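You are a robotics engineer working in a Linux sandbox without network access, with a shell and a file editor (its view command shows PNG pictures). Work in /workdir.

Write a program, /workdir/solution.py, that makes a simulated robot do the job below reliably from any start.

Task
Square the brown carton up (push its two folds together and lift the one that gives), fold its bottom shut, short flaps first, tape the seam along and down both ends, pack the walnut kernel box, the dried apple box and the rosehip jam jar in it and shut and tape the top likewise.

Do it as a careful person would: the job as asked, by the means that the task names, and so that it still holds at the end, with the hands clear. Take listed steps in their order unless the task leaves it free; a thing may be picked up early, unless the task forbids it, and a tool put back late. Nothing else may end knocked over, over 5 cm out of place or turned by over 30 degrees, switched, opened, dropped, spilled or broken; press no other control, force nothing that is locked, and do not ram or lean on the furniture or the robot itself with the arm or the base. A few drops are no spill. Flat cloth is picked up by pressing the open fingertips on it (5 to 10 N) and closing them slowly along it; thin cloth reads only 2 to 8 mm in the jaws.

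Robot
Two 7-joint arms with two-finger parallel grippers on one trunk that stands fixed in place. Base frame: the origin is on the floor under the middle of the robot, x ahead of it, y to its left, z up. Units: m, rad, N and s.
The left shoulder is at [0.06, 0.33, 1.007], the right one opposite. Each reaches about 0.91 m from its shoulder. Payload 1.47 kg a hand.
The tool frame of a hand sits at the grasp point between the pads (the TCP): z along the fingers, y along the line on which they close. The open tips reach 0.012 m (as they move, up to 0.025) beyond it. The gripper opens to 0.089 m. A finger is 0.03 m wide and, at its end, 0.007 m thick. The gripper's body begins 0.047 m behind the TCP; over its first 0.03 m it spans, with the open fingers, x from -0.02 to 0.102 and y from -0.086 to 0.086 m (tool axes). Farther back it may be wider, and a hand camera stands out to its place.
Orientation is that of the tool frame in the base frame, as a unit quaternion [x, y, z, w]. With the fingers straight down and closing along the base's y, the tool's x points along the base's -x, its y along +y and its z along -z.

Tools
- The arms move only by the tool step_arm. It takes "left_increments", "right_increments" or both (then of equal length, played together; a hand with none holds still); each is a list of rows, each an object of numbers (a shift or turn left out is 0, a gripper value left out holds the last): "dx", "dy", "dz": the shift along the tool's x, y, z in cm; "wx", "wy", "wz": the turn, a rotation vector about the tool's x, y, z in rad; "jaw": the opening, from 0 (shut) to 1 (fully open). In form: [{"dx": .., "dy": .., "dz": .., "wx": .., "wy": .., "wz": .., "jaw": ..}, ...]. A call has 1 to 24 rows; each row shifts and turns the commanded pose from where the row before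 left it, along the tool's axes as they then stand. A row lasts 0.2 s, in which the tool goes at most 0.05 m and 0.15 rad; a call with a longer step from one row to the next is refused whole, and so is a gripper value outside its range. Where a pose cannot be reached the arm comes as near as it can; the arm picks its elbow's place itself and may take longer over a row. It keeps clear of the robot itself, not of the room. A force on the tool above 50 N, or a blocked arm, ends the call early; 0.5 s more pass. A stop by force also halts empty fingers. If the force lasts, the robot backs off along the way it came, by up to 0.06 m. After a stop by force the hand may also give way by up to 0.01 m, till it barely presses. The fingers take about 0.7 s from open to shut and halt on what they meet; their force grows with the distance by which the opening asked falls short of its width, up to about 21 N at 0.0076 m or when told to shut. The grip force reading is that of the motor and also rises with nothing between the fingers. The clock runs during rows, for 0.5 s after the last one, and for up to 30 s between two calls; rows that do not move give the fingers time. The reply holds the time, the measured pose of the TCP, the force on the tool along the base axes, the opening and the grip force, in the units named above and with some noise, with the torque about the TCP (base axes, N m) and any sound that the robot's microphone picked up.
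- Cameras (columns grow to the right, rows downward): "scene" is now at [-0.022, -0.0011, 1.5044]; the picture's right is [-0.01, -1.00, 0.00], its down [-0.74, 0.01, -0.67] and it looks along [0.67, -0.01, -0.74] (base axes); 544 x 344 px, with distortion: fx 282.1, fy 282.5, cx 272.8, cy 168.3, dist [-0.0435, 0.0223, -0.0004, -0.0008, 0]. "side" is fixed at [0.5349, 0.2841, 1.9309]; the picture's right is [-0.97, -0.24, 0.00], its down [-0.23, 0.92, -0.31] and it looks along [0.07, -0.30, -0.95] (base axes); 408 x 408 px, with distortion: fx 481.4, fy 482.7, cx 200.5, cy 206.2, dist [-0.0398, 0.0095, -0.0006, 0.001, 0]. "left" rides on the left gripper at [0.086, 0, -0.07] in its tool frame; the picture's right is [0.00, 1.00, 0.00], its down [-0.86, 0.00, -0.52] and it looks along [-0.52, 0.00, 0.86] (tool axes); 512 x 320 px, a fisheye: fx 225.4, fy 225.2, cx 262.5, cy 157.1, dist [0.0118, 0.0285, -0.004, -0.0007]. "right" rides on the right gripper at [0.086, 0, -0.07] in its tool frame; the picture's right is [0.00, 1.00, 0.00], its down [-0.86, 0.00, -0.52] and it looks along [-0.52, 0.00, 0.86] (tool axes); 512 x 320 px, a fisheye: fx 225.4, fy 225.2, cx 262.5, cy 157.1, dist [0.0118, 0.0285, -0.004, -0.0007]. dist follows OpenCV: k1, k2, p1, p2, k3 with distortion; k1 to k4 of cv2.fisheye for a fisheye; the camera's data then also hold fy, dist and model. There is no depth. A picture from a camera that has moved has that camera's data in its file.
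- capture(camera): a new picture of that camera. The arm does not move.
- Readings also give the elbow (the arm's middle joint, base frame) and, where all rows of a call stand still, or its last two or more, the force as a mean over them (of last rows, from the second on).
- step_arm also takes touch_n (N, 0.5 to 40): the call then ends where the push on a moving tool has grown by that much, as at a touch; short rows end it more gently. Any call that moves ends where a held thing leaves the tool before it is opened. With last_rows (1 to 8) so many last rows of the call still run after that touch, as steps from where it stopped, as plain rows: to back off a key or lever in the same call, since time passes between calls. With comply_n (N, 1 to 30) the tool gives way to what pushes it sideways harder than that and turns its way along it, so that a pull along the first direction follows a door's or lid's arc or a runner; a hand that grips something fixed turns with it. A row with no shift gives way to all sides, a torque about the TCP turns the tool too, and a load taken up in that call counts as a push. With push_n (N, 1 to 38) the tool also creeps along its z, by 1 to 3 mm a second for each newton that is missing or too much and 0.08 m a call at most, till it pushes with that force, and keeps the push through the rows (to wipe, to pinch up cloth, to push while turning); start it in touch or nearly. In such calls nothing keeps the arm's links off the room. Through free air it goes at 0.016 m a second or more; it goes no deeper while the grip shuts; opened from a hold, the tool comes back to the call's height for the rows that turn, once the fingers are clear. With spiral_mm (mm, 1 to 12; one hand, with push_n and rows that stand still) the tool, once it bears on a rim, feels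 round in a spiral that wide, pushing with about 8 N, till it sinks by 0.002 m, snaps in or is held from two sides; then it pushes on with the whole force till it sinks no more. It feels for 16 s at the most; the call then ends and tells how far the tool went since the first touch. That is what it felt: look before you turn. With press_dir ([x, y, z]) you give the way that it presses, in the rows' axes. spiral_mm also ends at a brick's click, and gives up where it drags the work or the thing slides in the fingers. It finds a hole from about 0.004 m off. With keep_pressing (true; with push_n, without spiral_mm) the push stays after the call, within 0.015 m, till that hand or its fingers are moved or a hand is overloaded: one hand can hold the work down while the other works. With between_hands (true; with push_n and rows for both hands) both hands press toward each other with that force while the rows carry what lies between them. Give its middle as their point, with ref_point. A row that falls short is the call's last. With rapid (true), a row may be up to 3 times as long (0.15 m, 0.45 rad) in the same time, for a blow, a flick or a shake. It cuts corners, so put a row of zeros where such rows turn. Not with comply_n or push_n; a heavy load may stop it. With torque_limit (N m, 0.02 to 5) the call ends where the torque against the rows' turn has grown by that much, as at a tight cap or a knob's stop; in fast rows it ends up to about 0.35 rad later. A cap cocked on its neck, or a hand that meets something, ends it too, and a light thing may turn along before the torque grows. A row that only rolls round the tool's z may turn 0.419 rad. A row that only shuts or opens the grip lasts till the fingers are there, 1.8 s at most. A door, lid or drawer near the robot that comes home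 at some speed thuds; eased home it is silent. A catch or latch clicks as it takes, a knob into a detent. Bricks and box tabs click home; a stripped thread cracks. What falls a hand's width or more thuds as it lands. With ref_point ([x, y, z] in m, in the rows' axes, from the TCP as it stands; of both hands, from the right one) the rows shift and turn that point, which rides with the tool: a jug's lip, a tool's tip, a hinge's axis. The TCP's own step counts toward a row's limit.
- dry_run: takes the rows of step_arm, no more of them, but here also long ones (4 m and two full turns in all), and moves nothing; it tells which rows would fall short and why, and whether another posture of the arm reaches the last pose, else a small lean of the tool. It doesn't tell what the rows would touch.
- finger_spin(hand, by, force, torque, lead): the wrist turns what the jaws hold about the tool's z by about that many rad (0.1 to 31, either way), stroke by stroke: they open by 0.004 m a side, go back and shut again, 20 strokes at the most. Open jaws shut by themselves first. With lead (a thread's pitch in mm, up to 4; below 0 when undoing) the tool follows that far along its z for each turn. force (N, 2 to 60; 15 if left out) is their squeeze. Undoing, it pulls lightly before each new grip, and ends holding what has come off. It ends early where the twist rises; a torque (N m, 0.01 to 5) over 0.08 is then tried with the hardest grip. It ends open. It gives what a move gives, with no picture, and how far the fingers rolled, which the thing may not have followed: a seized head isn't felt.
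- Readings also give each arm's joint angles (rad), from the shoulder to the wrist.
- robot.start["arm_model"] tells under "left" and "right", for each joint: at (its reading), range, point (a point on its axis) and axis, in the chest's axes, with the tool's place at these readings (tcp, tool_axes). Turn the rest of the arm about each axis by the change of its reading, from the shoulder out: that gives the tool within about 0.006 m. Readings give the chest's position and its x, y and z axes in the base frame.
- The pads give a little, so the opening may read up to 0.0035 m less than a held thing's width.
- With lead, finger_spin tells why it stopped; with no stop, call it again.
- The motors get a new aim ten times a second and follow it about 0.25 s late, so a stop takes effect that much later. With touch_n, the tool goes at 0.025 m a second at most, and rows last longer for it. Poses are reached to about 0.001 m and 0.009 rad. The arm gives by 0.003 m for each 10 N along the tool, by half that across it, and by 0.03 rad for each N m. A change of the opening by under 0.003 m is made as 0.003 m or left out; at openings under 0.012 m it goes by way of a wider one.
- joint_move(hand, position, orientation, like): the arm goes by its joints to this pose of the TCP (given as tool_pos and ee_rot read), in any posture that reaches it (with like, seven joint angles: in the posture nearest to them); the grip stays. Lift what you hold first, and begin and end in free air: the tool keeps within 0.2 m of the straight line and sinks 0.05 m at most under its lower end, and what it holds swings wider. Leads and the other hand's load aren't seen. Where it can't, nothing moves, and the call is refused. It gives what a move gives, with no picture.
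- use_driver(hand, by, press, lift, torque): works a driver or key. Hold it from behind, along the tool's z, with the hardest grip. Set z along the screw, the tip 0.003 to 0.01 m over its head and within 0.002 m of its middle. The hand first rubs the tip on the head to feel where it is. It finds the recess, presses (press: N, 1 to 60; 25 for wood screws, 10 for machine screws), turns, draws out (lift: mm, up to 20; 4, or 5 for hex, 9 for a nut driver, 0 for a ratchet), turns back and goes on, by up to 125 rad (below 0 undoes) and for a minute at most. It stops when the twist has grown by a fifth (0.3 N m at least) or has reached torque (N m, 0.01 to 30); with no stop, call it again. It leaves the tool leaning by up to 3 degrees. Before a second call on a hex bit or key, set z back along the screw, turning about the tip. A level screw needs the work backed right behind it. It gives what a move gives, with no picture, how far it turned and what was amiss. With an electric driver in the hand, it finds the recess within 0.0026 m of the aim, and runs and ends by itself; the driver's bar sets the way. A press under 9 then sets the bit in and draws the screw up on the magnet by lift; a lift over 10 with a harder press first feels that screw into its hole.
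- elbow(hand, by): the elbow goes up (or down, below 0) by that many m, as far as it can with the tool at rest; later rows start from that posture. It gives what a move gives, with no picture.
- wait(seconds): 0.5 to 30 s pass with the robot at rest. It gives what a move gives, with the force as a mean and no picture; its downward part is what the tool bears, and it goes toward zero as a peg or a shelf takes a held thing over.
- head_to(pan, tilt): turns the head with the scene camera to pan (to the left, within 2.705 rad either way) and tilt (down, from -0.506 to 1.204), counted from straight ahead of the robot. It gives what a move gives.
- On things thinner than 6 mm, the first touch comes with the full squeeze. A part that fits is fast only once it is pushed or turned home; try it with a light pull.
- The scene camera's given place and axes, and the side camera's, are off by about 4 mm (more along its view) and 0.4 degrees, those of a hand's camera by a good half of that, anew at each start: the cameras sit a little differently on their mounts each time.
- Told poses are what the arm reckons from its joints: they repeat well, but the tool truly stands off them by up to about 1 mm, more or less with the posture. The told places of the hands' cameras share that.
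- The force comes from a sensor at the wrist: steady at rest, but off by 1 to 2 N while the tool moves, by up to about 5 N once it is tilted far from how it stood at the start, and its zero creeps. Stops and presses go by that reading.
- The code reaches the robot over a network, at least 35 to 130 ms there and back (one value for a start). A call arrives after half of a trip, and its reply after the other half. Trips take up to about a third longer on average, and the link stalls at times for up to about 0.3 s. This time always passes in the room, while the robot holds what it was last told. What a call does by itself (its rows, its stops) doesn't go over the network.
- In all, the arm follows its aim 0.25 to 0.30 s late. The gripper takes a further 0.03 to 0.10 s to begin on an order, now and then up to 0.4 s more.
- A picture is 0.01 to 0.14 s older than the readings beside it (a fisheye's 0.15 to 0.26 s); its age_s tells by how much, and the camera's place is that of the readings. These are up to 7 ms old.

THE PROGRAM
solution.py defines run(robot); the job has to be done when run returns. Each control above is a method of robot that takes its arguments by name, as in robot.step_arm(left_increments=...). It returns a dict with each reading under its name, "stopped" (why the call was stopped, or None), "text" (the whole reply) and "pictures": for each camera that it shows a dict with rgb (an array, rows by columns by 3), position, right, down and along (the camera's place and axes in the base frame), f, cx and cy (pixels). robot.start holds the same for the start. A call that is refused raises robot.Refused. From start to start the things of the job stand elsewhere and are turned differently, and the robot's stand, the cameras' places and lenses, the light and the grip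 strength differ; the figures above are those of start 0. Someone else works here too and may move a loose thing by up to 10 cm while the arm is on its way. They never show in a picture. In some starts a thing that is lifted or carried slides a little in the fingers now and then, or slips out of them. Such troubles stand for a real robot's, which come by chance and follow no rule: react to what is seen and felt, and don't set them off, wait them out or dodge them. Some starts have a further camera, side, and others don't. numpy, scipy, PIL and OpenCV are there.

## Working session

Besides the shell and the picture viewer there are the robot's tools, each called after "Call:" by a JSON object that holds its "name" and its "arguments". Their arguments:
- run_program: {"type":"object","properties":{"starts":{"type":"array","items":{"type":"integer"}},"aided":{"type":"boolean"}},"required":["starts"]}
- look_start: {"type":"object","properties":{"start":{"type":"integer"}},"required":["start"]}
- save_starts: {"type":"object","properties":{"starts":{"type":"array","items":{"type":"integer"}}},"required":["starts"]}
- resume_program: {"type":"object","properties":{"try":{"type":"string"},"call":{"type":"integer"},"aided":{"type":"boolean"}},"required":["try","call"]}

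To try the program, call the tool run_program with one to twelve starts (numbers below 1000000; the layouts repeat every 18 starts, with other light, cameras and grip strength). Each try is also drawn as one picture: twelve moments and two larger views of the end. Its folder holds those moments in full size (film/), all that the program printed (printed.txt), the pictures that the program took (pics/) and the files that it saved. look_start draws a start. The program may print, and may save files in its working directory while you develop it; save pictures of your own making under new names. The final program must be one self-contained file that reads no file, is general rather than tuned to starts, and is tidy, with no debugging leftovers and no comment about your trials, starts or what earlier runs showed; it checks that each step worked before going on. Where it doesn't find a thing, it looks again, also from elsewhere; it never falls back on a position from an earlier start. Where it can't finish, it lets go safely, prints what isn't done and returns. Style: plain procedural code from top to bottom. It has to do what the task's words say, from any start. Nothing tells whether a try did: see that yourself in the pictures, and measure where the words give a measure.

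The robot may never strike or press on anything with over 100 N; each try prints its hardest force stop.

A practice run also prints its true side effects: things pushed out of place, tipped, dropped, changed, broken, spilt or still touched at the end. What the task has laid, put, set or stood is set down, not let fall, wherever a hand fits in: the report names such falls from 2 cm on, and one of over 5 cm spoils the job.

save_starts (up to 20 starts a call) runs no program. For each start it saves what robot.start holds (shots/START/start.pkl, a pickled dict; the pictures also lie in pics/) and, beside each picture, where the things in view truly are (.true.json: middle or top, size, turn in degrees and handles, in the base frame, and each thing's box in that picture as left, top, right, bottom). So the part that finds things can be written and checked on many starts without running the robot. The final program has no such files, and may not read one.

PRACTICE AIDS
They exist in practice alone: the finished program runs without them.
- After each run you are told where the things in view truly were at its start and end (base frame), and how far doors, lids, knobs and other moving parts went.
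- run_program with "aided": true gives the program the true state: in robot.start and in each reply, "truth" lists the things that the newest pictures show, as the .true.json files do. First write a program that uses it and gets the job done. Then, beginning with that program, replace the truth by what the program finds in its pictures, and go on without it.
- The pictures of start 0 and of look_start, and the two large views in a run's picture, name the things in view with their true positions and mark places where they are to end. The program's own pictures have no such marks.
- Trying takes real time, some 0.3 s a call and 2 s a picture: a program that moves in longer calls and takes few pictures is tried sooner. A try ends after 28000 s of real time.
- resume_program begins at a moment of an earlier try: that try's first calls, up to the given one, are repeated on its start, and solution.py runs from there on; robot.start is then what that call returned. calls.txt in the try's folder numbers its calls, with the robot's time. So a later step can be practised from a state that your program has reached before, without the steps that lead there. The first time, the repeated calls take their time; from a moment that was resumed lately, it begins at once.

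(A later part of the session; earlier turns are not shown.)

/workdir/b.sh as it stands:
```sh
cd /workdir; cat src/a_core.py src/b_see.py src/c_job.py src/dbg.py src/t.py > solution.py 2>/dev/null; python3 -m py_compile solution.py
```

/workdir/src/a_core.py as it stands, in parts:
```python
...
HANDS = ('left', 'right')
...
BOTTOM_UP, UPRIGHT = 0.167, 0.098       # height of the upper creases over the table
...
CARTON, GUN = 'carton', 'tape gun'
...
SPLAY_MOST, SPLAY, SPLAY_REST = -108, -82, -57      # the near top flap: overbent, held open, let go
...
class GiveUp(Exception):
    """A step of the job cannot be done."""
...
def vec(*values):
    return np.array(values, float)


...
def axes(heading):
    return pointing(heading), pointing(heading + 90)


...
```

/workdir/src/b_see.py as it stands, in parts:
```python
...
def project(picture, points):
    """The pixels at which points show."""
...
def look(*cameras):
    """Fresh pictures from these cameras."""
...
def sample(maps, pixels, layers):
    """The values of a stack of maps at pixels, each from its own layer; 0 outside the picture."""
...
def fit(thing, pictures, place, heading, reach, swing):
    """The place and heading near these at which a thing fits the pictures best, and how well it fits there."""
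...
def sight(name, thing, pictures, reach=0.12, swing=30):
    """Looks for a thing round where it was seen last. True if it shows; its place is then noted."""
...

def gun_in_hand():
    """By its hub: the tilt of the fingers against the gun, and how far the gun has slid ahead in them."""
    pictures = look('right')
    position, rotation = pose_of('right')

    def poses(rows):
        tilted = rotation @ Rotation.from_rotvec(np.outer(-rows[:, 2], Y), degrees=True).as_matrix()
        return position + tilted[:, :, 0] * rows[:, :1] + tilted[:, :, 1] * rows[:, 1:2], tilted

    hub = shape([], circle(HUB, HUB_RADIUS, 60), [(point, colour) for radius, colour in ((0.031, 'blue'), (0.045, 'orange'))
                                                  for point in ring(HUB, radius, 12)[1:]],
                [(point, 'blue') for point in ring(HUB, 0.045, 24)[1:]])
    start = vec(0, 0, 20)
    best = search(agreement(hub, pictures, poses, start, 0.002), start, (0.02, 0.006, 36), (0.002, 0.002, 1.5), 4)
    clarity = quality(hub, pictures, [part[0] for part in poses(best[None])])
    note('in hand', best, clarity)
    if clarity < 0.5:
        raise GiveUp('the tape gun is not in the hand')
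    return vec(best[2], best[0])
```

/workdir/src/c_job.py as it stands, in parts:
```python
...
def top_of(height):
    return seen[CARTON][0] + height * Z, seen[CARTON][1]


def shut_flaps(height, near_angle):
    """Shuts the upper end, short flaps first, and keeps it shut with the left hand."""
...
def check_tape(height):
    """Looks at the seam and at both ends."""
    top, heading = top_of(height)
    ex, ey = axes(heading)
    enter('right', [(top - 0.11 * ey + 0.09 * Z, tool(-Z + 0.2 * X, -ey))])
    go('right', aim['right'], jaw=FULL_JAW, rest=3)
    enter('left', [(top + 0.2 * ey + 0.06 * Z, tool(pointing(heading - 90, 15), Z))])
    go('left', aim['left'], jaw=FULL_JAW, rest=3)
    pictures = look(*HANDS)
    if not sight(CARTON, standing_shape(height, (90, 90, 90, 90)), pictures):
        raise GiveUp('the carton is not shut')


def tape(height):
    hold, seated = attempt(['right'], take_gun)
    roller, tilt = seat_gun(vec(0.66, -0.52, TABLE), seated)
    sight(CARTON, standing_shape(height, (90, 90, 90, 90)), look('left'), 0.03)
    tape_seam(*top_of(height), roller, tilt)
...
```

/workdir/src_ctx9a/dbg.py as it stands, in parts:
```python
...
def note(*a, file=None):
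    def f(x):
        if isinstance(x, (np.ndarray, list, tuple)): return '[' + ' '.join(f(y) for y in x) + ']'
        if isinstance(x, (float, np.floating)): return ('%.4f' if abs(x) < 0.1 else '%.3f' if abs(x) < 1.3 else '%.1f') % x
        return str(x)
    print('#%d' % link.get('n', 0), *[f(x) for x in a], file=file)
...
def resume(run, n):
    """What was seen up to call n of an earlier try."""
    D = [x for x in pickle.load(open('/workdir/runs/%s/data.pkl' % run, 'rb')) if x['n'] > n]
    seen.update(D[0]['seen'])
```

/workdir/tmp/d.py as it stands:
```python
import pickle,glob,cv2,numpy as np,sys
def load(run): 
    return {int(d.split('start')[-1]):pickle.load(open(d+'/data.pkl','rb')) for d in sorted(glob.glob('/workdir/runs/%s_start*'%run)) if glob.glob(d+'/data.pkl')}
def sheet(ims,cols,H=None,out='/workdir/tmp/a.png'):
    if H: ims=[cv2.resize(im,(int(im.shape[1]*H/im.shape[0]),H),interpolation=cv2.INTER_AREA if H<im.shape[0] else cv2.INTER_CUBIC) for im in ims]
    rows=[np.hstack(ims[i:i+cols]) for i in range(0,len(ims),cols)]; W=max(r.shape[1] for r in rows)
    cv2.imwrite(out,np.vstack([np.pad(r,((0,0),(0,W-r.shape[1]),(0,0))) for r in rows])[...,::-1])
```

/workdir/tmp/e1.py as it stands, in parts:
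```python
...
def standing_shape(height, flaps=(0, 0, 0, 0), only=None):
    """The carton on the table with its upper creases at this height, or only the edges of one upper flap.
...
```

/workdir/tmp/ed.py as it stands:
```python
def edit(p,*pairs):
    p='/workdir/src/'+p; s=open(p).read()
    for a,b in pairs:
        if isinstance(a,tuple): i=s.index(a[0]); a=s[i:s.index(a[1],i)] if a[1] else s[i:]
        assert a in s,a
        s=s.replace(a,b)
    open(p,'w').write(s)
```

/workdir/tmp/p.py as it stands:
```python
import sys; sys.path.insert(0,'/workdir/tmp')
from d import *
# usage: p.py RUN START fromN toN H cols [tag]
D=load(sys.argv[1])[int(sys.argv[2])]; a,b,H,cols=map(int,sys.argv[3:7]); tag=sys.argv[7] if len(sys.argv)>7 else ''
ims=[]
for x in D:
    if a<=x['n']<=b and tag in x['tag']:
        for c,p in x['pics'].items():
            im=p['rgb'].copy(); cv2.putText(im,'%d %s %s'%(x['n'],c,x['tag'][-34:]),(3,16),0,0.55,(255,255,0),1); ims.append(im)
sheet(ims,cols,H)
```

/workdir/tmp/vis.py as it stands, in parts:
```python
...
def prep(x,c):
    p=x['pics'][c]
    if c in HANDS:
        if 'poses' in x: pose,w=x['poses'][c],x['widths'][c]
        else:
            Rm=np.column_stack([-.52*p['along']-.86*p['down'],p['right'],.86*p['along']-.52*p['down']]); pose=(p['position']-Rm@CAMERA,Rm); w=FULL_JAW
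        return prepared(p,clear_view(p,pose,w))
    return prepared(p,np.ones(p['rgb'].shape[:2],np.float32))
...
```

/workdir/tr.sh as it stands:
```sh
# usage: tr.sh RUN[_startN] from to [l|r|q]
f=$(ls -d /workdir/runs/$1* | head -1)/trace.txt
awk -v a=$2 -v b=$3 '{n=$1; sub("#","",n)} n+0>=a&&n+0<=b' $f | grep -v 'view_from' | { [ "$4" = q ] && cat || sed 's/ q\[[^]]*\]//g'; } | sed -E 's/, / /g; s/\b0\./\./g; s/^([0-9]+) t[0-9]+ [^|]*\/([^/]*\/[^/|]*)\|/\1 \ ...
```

```bash
cd /workdir && cat > src/t.py <<'EOF'
@guarded
def run(robot):
    resume('068_start43', 193)
    shut_flaps(UPRIGHT, SPLAY_REST)
    tape(UPRIGHT)
EOF
sh b.sh; sh tr.sh 068 180 195 | cut -c1-150
```

```text
180 t735 pack_goods:1504/let_flap_go:1319 | [.528 -.138 1.003] F[-.2 .2 .8] w0.0698 | [.522 -.29 .865] F[1.7 -1.3 -.1] w0.0035
181 t738 pack_goods:1504/let_flap_go:1320 | [.528 -.138 1.003] F[.2 .1 .7] w0.0698 | [.574 -.328 .865] F[-.5 .2 .4] w0.0035
182 t740 pack_goods:1504/let_flap_go:1322 | [.528 -.138 1.003] F[.0 .0 .9] w0.0698 | [.574 -.328 .865] F[.4 -.1 -.1] w0.0300
183 t741 pack_goods:1504/let_flap_go:1323 | [.528 -.138 1.003] F[.1 .1 .8] w0.0698 | [.541 -.371 .891] F[.3 -.4 .2] w0.0300
184 t743 pack_goods:1504/let_flap_go:1324 | [.528 -.138 1.003] F[.0 .0 .7] w0.0698 | [.542 -.371 1.08] F[.5 -.7 .0] w0.0300
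185 t745 shut_flaps:1063/reach_flaps:1010 | [.534 -.221 .99] F[-.3 -.2 .5] w0.0698 | [.542 -.371 1.08] F[.4 -.2 .1] w0.0300
186 t748 shut_flaps:1063/reach_flaps:1010 | [.528 -.264 .996] F[.2 .2 .5] w0.0698 | [.542 -.371 1.08] F[.5 -.4 .1] w0.0300
187 t749 shut_flaps:1063/reach_flaps:1010 | [.518 -.253 1.0] F[-.4 .0 .9] w0.0698 | [.542 -.371 1.08] F[.3 -.5 .1] w0.0300
188 t751 shut_flaps:1063/reach_flaps:1010 | [.502 -.192 .999] F[.0 -.1 .6] w0.0698 | [.542 -.371 1.08] F[.2 -.3 .2] w0.0300
189 t752 shut_flaps:1063/reach_flaps:1010 | [.467 -.09 1.004] F[-.7 -.5 .9] w0.0698 | [.542 -.371 1.08] F[.4 -.1 .1] w0.0300
190 t754 shut_flaps:1063/reach_flaps:1013 | [.468 -.089 1.004] F[-.2 .0 .8] w0.0698 | [.552 -.323 1.015] F[.2 -.5 .1] w0.0300
191 t755 shut_flaps:1063/reach_flaps:1013 | [.468 -.089 1.004] F[-.1 .0 .8] w0.0698 | [.603 -.306 .989] F[.4 -.3 .2] w0.0300
192 t757 shut_flaps:1063/reach_flaps:1013 | [.468 -.09 1.004] F[.1 -.3 .9] w0.0698 | [.695 -.307 .996] F[.9 -.5 .0] w0.0300
193 look:1552/look:524 | [.468 -.09 1.004] F[.2 -.1 .8] w0.0698 | [.695 -.308 .996] F[.7 -.3 .4] w0.0300
#195 see shut_flaps/confirm carton (.611 -.196 56) q0.23 moved 5 err -0 -1 2.3 bb=88 bt=-56 fb=89 lb=90 lw=88 rb=90
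```

Call:
{"name": "resume_program", "arguments": {"try": "068_start43", "call": 401, "aided": true}}

```text
start 43: the program ran to its end; ended at 976 s after 122 calls; force stops 0; side effects: none; picture: runs/069_start43/film.png
truly, at the start (base frame, m): brown carton middle [0.662, -0.178, 0.742], turned -85.0 degrees; walnut kernel box middle [0.816, 0.161, 0.769], turned 102.0 degrees; brown carton inside top [0.62, -0.181, 0.813], turned -85.0 degrees; dried apple box middle [0.909, 0.181, 0.767], turned 108.0 degrees; rosehip jam jar middle [0.726, 0.142, 0.781], turned 112.0 degrees; brown carton front bottom flap middle [0.579, -0.185, 0.742], turned to 0.0 degrees (shut 90.0, open 0.0); brown carton left bottom flap middle [0.58, -0.155, 0.748], turned to 0.0 degrees (shut 90.0, open 0.0); brown carton back bottom flap middle [0.591, -0.324, 0.751], turned to 0.0 degrees (shut 90.0, open 0.0); brown carton left wall middle [0.66, -0.148, 0.748], turned to 2.0 degrees (shut 90.0, open 0.0); brown carton back wall middle [0.675, -0.317, 0.751], turned to 178.0 degrees (shut 90.0, open 0.0)
truly, at the end (base frame, m): brown carton middle [0.648, -0.14, 0.79], turned -37.0 degrees; walnut kernel box middle [0.665, -0.244, 0.767], turned -125.0 degrees; brown carton inside top [0.604, -0.197, 0.748], turned -37.0 degrees; dried apple box middle [0.548, -0.164, 0.765], turned -127.0 degrees; rosehip jam jar middle [0.608, -0.201, 0.776], turned 134.0 degrees; brown carton right top flap middle [0.658, -0.24, 0.834], turned to 90.0 degrees (shut 90.0, open 0.0); brown carton right wall middle [0.687, -0.261, 0.79], turned to 87.7 degrees (shut 90.0, open 0.0); brown carton left wall middle [0.526, -0.137, 0.79], turned to 87.7 degrees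 (shut 90.0, open 0.0); brown carton left top flap middle [0.555, -0.158, 0.834], turned to 90.0 degrees (shut 90.0, open 0.0); brown carton back top flap middle [0.587, -0.229, 0.838], turned to 90.1 degrees (shut 90.0, open 0.0); brown carton front top flap middle [0.626, -0.169, 0.838], turned to 90.3 degrees (shut 90.0, open 0.0); brown carton right bottom flap middle [0.658, -0.24, 0.746], turned to 89.7 degrees (shut 90.0, open 0.0); brown carton back wall middle [0.565, -0.258, 0.79], turned to 92.3 degrees (shut 90.0, open 0.0); brown carton left bottom flap middle [0.555, -0.158, 0.746], turned to 89.7 degrees (shut 90.0, open 0.0); brown carton back bottom flap middle [0.587, -0.229, 0.742], turned to 89.8 degrees (shut 90.0, open 0.0); brown carton front bottom flap middle [0.626, -0.168, 0.742], turned to 89.8 degrees (shut 90.0, open 0.0)
truly, parts that move: brown carton front bottom flap turns from 90 (shut) to 0 (open) degrees: 0 at the start, 0 to 90.1 on the way, 89.8 at the end; brown carton left bottom flap turns from 90 (shut) to 0 (open) degrees: 0 at the start, 0 to 89.8 on the way, 89.7 at the end; brown carton back bottom flap turns from 90 (shut) to 0 (open) degrees: 0 at the start, 0 to 90.1 on the way, 89.8 at the end; brown carton left wall turns from 90 (shut) to 0 (open) degrees: 2 at the start, 2 to 87.8 on the way, 87.7 at the end; brown carton back wall turns from 90 (shut) to 0 (open) degrees: 178 at the start, 92.2 to 178 on the way, 92.3 at the end; brown carton left top flap turns from 90 (shut) to 0 (open) degrees: 0 at the start, -1 to 117.8 on the way, 90 at the end; brown carton right top flap turns from 90 (shut) to 0 (open) degrees: -0 at the start, -0 to 109.5 on the way, 90 at the end; brown carton back top flap turns from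 90 (shut) to 0 (open) degrees: 1.1 at the start, -107.8 to 90.3 on the way, 90.1 at the end
#18 short [57 57]
#51 in hand [-0.0005 0.0010 13.2] 1.6
#57 in hand [0.0112 0.0003 39.5] 1.6
#64 in hand [-0.0008 0.0015 12.7] 1.5
#66 see tape carton (0.615 -0.201 53) q0.37 moved 10 err 3 -9 0.4 bb=89 bt=90 fb=89 ft=90 lb=90 lt=90 lw=88 rb=90 rt=90
#122 DONE
```

View /workdir/runs/069_start43/film.png

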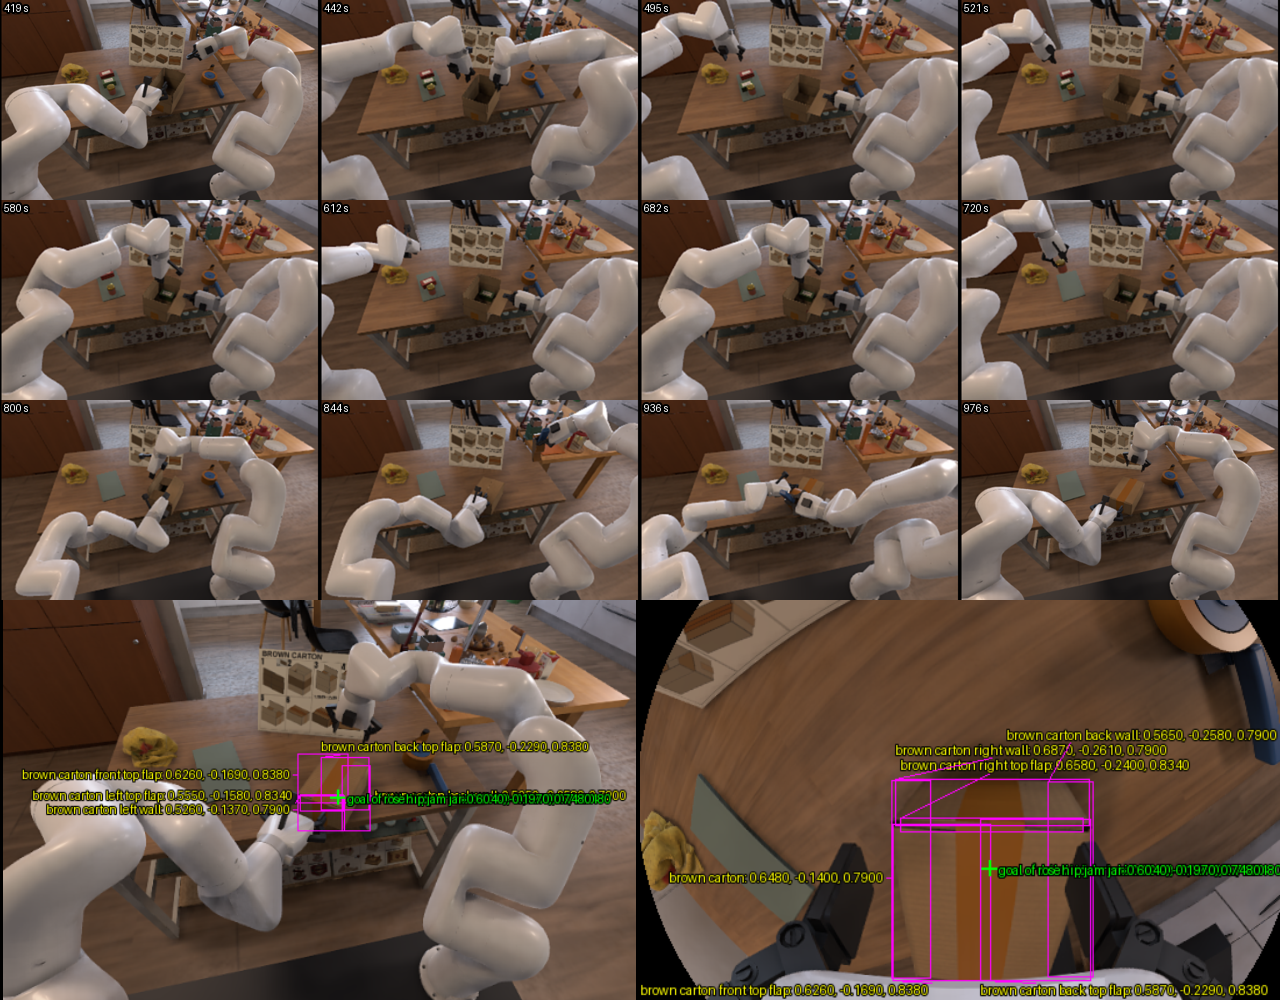

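```bash
cd /workdir && python3 tmp/p.py 069 43 118 125 400 2; grep '^#' runs/069*/trace.txt | cut -c1-170
```

```text
#11 see shut_flaps/confirm carton (0.614 -0.198 55) q0.23 moved 2 err 1 -6 0.3 bb=88 bt=-56 fb=89 lb=90 lw=88 rb=90
#18 see shut_flaps carton (0.624 -0.205 55) q0.23 moved 12 err 2 -5 0.7 bb=88 bt=-56 fb=89 lb=90 lt=61 lw=88 rb=90 rt=57
#40 see shut_flaps carton (0.606 -0.198 53) q0.29 moved 5 err 1 -1 0.1 bb=89 bt=90 fb=89 ft=90 lb=90 lt=90 lw=88 rb=90 rt=90
#43 see tape/take_gun/find tape gun (0.645 -0.558 -5) q1.56 moved 3  
#47 see tape/take_gun/confirm tape gun (0.644 -0.558 -5) q1.43 moved 1 err -1 1 -0.4 
#61 seat [0.800 -0.200 2.9]
#71 bear [-0.102 -0.0620 0 114 4.5] [0.1000 0.0000 0.200] 0.0218
#72 bear [-0.102 -0.0620 0 114 4.5] [2.3 -2.0 -0.300] 0.0218
#73 bear [-0.102 -0.0620 0 114 4.5] [3.2 -2.2 0.0000] 0.0218
#74 bear [-0.102 -0.0400 0 114 4.5] [2.7 -2.0 0.0000] 0.0218
#75 bear [-0.102 -0.0400 0 114 4.5] [3.1 -2.1 0.0000] 0.0218
#76 bear [-0.102 -0.0400 0 114 4.5] [3.8 -2.5 -0.300] 0.0218
#77 bear [-0.102 -0.0150 0 114 4.5] [3.4 -3.0 -0.200] 0.0218
#80 corner [4.1 -2.5 5.6] 0.0218
#81 bear [-0.0850 0.0020 90 80 9] [5.8 -2.9 8.6] 0.0226
#82 bear [-0.0450 0.0020 90 85 9] [1.8 -0.600 14.6] 0.0218
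#83 bear [-0.0450 0.0020 90 85 9] [1.200 0.100 9.7] 0.0218
#84 bear [-0.0050 0.0020 90 90 9] [0.700 -0.900 10.2] 0.0218
#89 bear [0.0400 0.0020 90 80 8] [0.500 -0.700 9.2] 0.0218
#90 bear [0.0850 0.0020 90 60 8] [-0.700 -0.500 9.1] 0.0218
#92 corner [-0.400 0.500 0.400] 0.0218
#93 bear [0.102 -0.0120 180 41 4.5] [-5.5 4.2 0.900] 0.0222
#94 bear [0.102 -0.0120 180 41 4.5] [-3.2 2.7 0.200] 0.0222
#95 bear [0.102 -0.0350 180 41 4.5] [-3.8 2.6 0.900] 0.0222
#96 bear [0.102 -0.0620 180 41 4.5] [-3.1 2.6 0.500] 0.0222
#98 cut 0.0140 48 [-0.100 -0.200 0.500]
#99 cut 0.0300 62 [0.200 0.100 0.300]
#100 cut 0.0600 70 [-0.100 -0.1000 0.100]
#101 cut 0.0900 70 [0.0000 -0.300 0.200]
#122 see tape/check_tape carton (0.612 -0.201 52) q0.17 moved 3 err 2 -6 -1.4 bb=90 bt=90 fb=90 ft=90 lb=90 lt=90 lw=88 rb=90 rt=90
```

View /workdir/tmp/a.png

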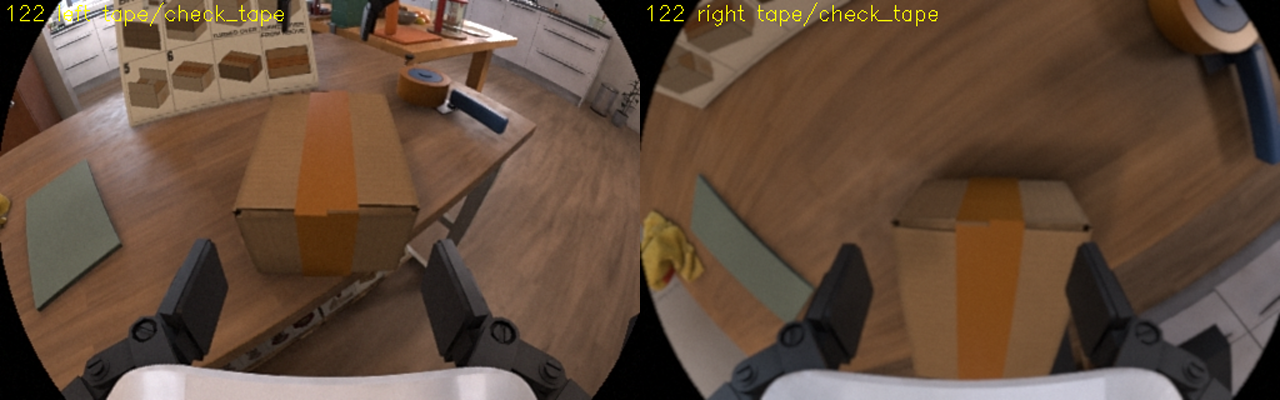

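```bash
cd /workdir; cat tmp/vis.py tmp/d.py; cat > tmp/v9.py <<'EOF'
exec(open('tmp/vis.py').read())
for run in ('063','069'):
  for s,D in load(run).items():
    for x in D:
      if 'check_tape' not in x['tag']: continue
      T=x['truth']; up=T[C]['centre'][2]<.82; H=UPRIGHT if up else BOTTOM_UP
      P={c:prep(x,c) for c in x['pics']}; pl,h=x['seen'][CARTON]
      pl,h,q=fit(standing_shape(H,(90,)*4),list(P.values()),pl,h,0.03,10); ex,ey=axes(h); top=pl+H*Z
      print(run,s,q)
      for c,side in (('left',1),('right',-1)):
        p=P[c]; log=np.log(cv2.blur(p['rgb'].astype(np.float32),(3,3))+3); t=(log[...,0]-log[...,2])[...,None]
        for al,dn in ((0.01,0),(0.05,0),(0.085,0),(0.102,0.012),(0.102,0.025),(0.102,0.04),(0.102,0.05),(0.102,0.06),(0.102,0.07)):
            pts=np.array([top+side*al*ey-dn*Z+a*ex for a in (-0.05,-0.03,-0.02,-0.01,0,0.01,0.02,0.03,0.05)])
            print('  ',c,al,dn,np.round(sample(t,project(p,pts),0),2))
EOF
python3 tmp/v9.py | awk 'NR<=19 || NR>38'
```

```text
import sys,time; sys.path.insert(0,'/workdir/tmp')
from d import *
exec(open('/workdir/src/a_core.py').read()); exec(open('/workdir/src/b_see.py').read())
np.set_printoptions(precision=1,suppress=True,linewidth=200)
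def note(*a): pass
C='brown carton'
def prep(x,c):
    p=x['pics'][c]
    if c in HANDS:
        if 'poses' in x: pose,w=x['poses'][c],x['widths'][c]
        else:
            Rm=np.column_stack([-.52*p['along']-.86*p['down'],p['right'],.86*p['along']-.52*p['down']]); pose=(p['position']-Rm@CAMERA,Rm); w=FULL_JAW
        return prepared(p,clear_view(p,pose,w))
    return prepared(p,np.ones(p['rgb'].shape[:2],np.float32))
def draw(p,thing,place,h,col=(0,255,0),base=None,k=1):
    im=base if base is not None else cv2.resize(np.clip(p['rgb']*(110/np.median(p['rgb']))*(0.5+.5*p['clear']),0,255).astype(np.uint8),None,fx=k,fy=k,interpolation=cv2.INTER_CUBIC)
    Rm=turn(Z,h); L=thing['lines'][unhidden(thing['lines'].mean(1),thing['panels'],Rm.T@(p['position']-place))]
    for a in project(p,place+L.mean(1)@Rm.T): cv2.circle(im,tuple(np.round(((a+.5)*k-.5)*8).astype(int)),6,col,-1,cv2.LINE_AA,3)
    return im
def flat_truth(T):
    for k, off in ((' left wall', 0.07), (' back wall', 0.24), (' right wall', 0.27)):
        if C + k in T:
            b = T[C + k]; h = wrap(heading_of(np.array(b['axis'])), 180); p = np.array(b['centre']) + (off-.1) * axes(h)[1]; p[2] = TABLE
            return p, h
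def gun_truth(T):
    g=T['blue tape gun']; u, v = axes(g['yaw']); p = np.array(g['centre']) - 0.045 * u - 0.019 * v; p[2] = 0.772
    return p,g['yaw']
def err(f,t,per=360): return '%4.0f %4.0f %5.1f (%.2f)'%(*(1000*np.array(axes(t[1]))@(f[0]-t[0])),wrap(f[1]-t[1],per),f[2])
import pickle,glob,cv2,numpy as np,sys
def load(run): 
    return {int(d.split('start')[-1]):pickle.load(open(d+'/data.pkl','rb')) for d in sorted(glob.glob('/workdir/runs/%s_start*'%run)) if glob.glob(d+'/data.pkl')}
def sheet(ims,cols,H=None,out='/workdir/tmp/a.png'):
    if H: ims=[cv2.resize(im,(int(im.shape[1]*H/im.shape[0]),H),interpolation=cv2.INTER_AREA if H<im.shape[0] else cv2.INTER_CUBIC) for im in ims]
    rows=[np.hstack(ims[i:i+cols]) for i in range(0,len(ims),cols)]; W=max(r.shape[1] for r in rows)
    cv2.imwrite(out,np.vstack([np.pad(r,((0,0),(0,W-r.shape[1]),(0,0))) for r in rows])[...,::-1])
063 43 0.24352921341419093
   left 0.01 0 [0.7 0.8 1.1 1.1 1.1 1.1 1.1 0.8 0.8]
   left 0.05 0 [0.7 0.8 1.3 1.3 1.3 1.3 1.3 0.8 0.8]
   left 0.085 0 [0.8 0.8 1.4 1.4 1.4 1.4 1.4 0.8 0.8]
   left 0.102 0.012 [0.8 0.8 1.8 1.9 1.8 1.7 1.7 0.8 0.8]
   left 0.102 0.025 [0.8 0.8 1.7 1.7 1.8 1.7 1.7 0.8 0.8]
   left 0.102 0.04 [0.8 0.8 1.7 1.8 1.7 1.7 1.8 0.8 0.8]
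   left 0.102 0.05 [0.8 0.8 1.7 1.7 1.7 1.7 1.7 0.8 0.8]
   left 0.102 0.06 [0.8 0.8 1.1 1.2 1.2 1.2 1.  0.8 0.8]
   left 0.102 0.07 [0.8 0.8 0.8 0.8 0.8 0.8 0.8 0.8 0.8]
   right 0.01 0 [0.7 0.7 1.6 1.6 1.6 1.6 1.5 0.8 0.7]
   right 0.05 0 [0.7 0.7 1.6 1.6 1.6 1.6 1.5 0.8 0.8]
   right 0.085 0 [0.7 0.7 1.6 1.6 1.5 1.5 1.4 0.7 0.7]
   right 0.102 0.012 [0.5 0.5 1.5 1.6 1.6 1.6 1.6 0.6 0.7]
   right 0.102 0.025 [0.5 0.5 1.5 1.6 1.6 1.6 1.6 0.7 0.7]
   right 0.102 0.04 [0.5 0.6 1.5 1.6 1.6 1.6 1.6 0.7 0.7]
   right 0.102 0.05 [0.5 0.5 1.4 1.5 1.5 1.5 1.6 0.7 0.7]
   right 0.102 0.06 [0.5 0.6 0.8 0.8 0.8 0.9 1.  0.7 0.7]
   right 0.102 0.07 [0.5 0.6 0.6 0.6 0.6 0.6 0.7 0.7 0.7]
069 43 0.17164371623254832
   left 0.01 0 [0.8 0.8 1.2 1.2 1.1 1.2 1.1 0.8 0.8]
   left 0.05 0 [0.8 0.8 1.3 1.3 1.3 1.4 1.3 0.8 0.8]
   left 0.085 0 [0.8 0.8 1.4 1.4 1.4 1.5 1.4 0.8 0.8]
   left 0.102 0.012 [0.8 0.7 1.7 1.7 1.8 1.9 1.8 0.8 0.8]
   left 0.102 0.025 [0.8 0.8 1.8 1.8 1.7 1.8 1.8 0.8 0.8]
   left 0.102 0.04 [0.8 0.8 1.6 1.8 1.8 1.7 1.8 0.8 0.8]
   left 0.102 0.05 [0.8 0.8 1.7 1.7 1.8 1.7 1.8 0.8 0.8]
   left 0.102 0.06 [0.8 0.8 1.7 1.8 1.7 1.8 1.8 0.8 0.8]
   left 0.102 0.07 [0.8 0.8 1.7 1.8 1.8 1.8 1.8 0.8 0.8]
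   right 0.01 0 [0.7 0.7 1.5 1.5 1.5 1.5 1.4 0.7 0.7]
   right 0.05 0 [0.7 0.7 1.6 1.6 1.5 1.5 1.5 0.7 0.7]
   right 0.085 0 [0.7 0.7 1.5 1.5 1.5 1.4 1.4 0.7 0.7]
   right 0.102 0.012 [0.5 0.5 1.4 1.6 1.5 1.6 1.6 0.7 0.7]
   right 0.102 0.025 [0.5 0.6 1.4 1.6 1.5 1.6 1.6 0.7 0.7]
   right 0.102 0.04 [0.5 0.5 1.4 1.6 1.6 1.7 1.6 0.7 0.7]
   right 0.102 0.05 [0.5 0.6 1.4 1.5 1.6 1.6 1.6 0.7 0.7]
   right 0.102 0.06 [0.5 0.5 1.3 1.6 1.6 1.6 1.6 0.7 0.7]
   right 0.102 0.07 [0.5 0.5 1.3 1.7 1.6 1.7 1.6 0.7 0.7]
```

```bash
cd /workdir && cat > tmp/e1.py <<'EOF'
exec(open('tmp/ed.py').read())
edit('b_see.py',
("def gun_in_hand():",'''def taped(picture, points, across):
    """Whether tape, which is much more orange than the card beside it, lies over all these points."""
    log = np.log(cv2.blur(picture['rgb'].astype(np.float32), (3, 3)) + 3)
    on, beside = [sample(log[..., :1] - log[..., 2:], project(picture, points + side * across[None, None] * vec(1, -1)[:, None, None]), 0)
                  for side in (0.01, 0.05)]
    note('tape', on.min(0) - beside.mean(0))
    return (on.min(0) - beside.mean(0)).min() > 0.2


def gun_in_hand():'''))
edit('c_job.py',
('''    pictures = look(*HANDS)
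    if not sight(CARTON, standing_shape(height, (90, 90, 90, 90)), pictures):
        raise GiveUp('the carton is not shut')
''','''    pictures = look(*HANDS)
    sight(CARTON, standing_shape(height, (90, 90, 90, 90)), pictures, 0.03)
    top, heading = top_of(height)
    ex, ey = axes(heading)
    for picture, outward in zip(pictures, (ey, -ey)):
        points = top + vec((0.04, 0), (0.08, 0), (0.102, 0.014), (0.102, 0.026), (0.102, 0.042)) @ vec(outward, -Z)
        if not taped(picture, points, ex):
            raise GiveUp('the tape does not lie along the seam and down both ends')
'''))
EOF
python3 tmp/e1.py; printf '@guarded\ndef run(robot):\n    whole_job()\n' > src/t.py; sh b.sh
```

```text
(no output)
```

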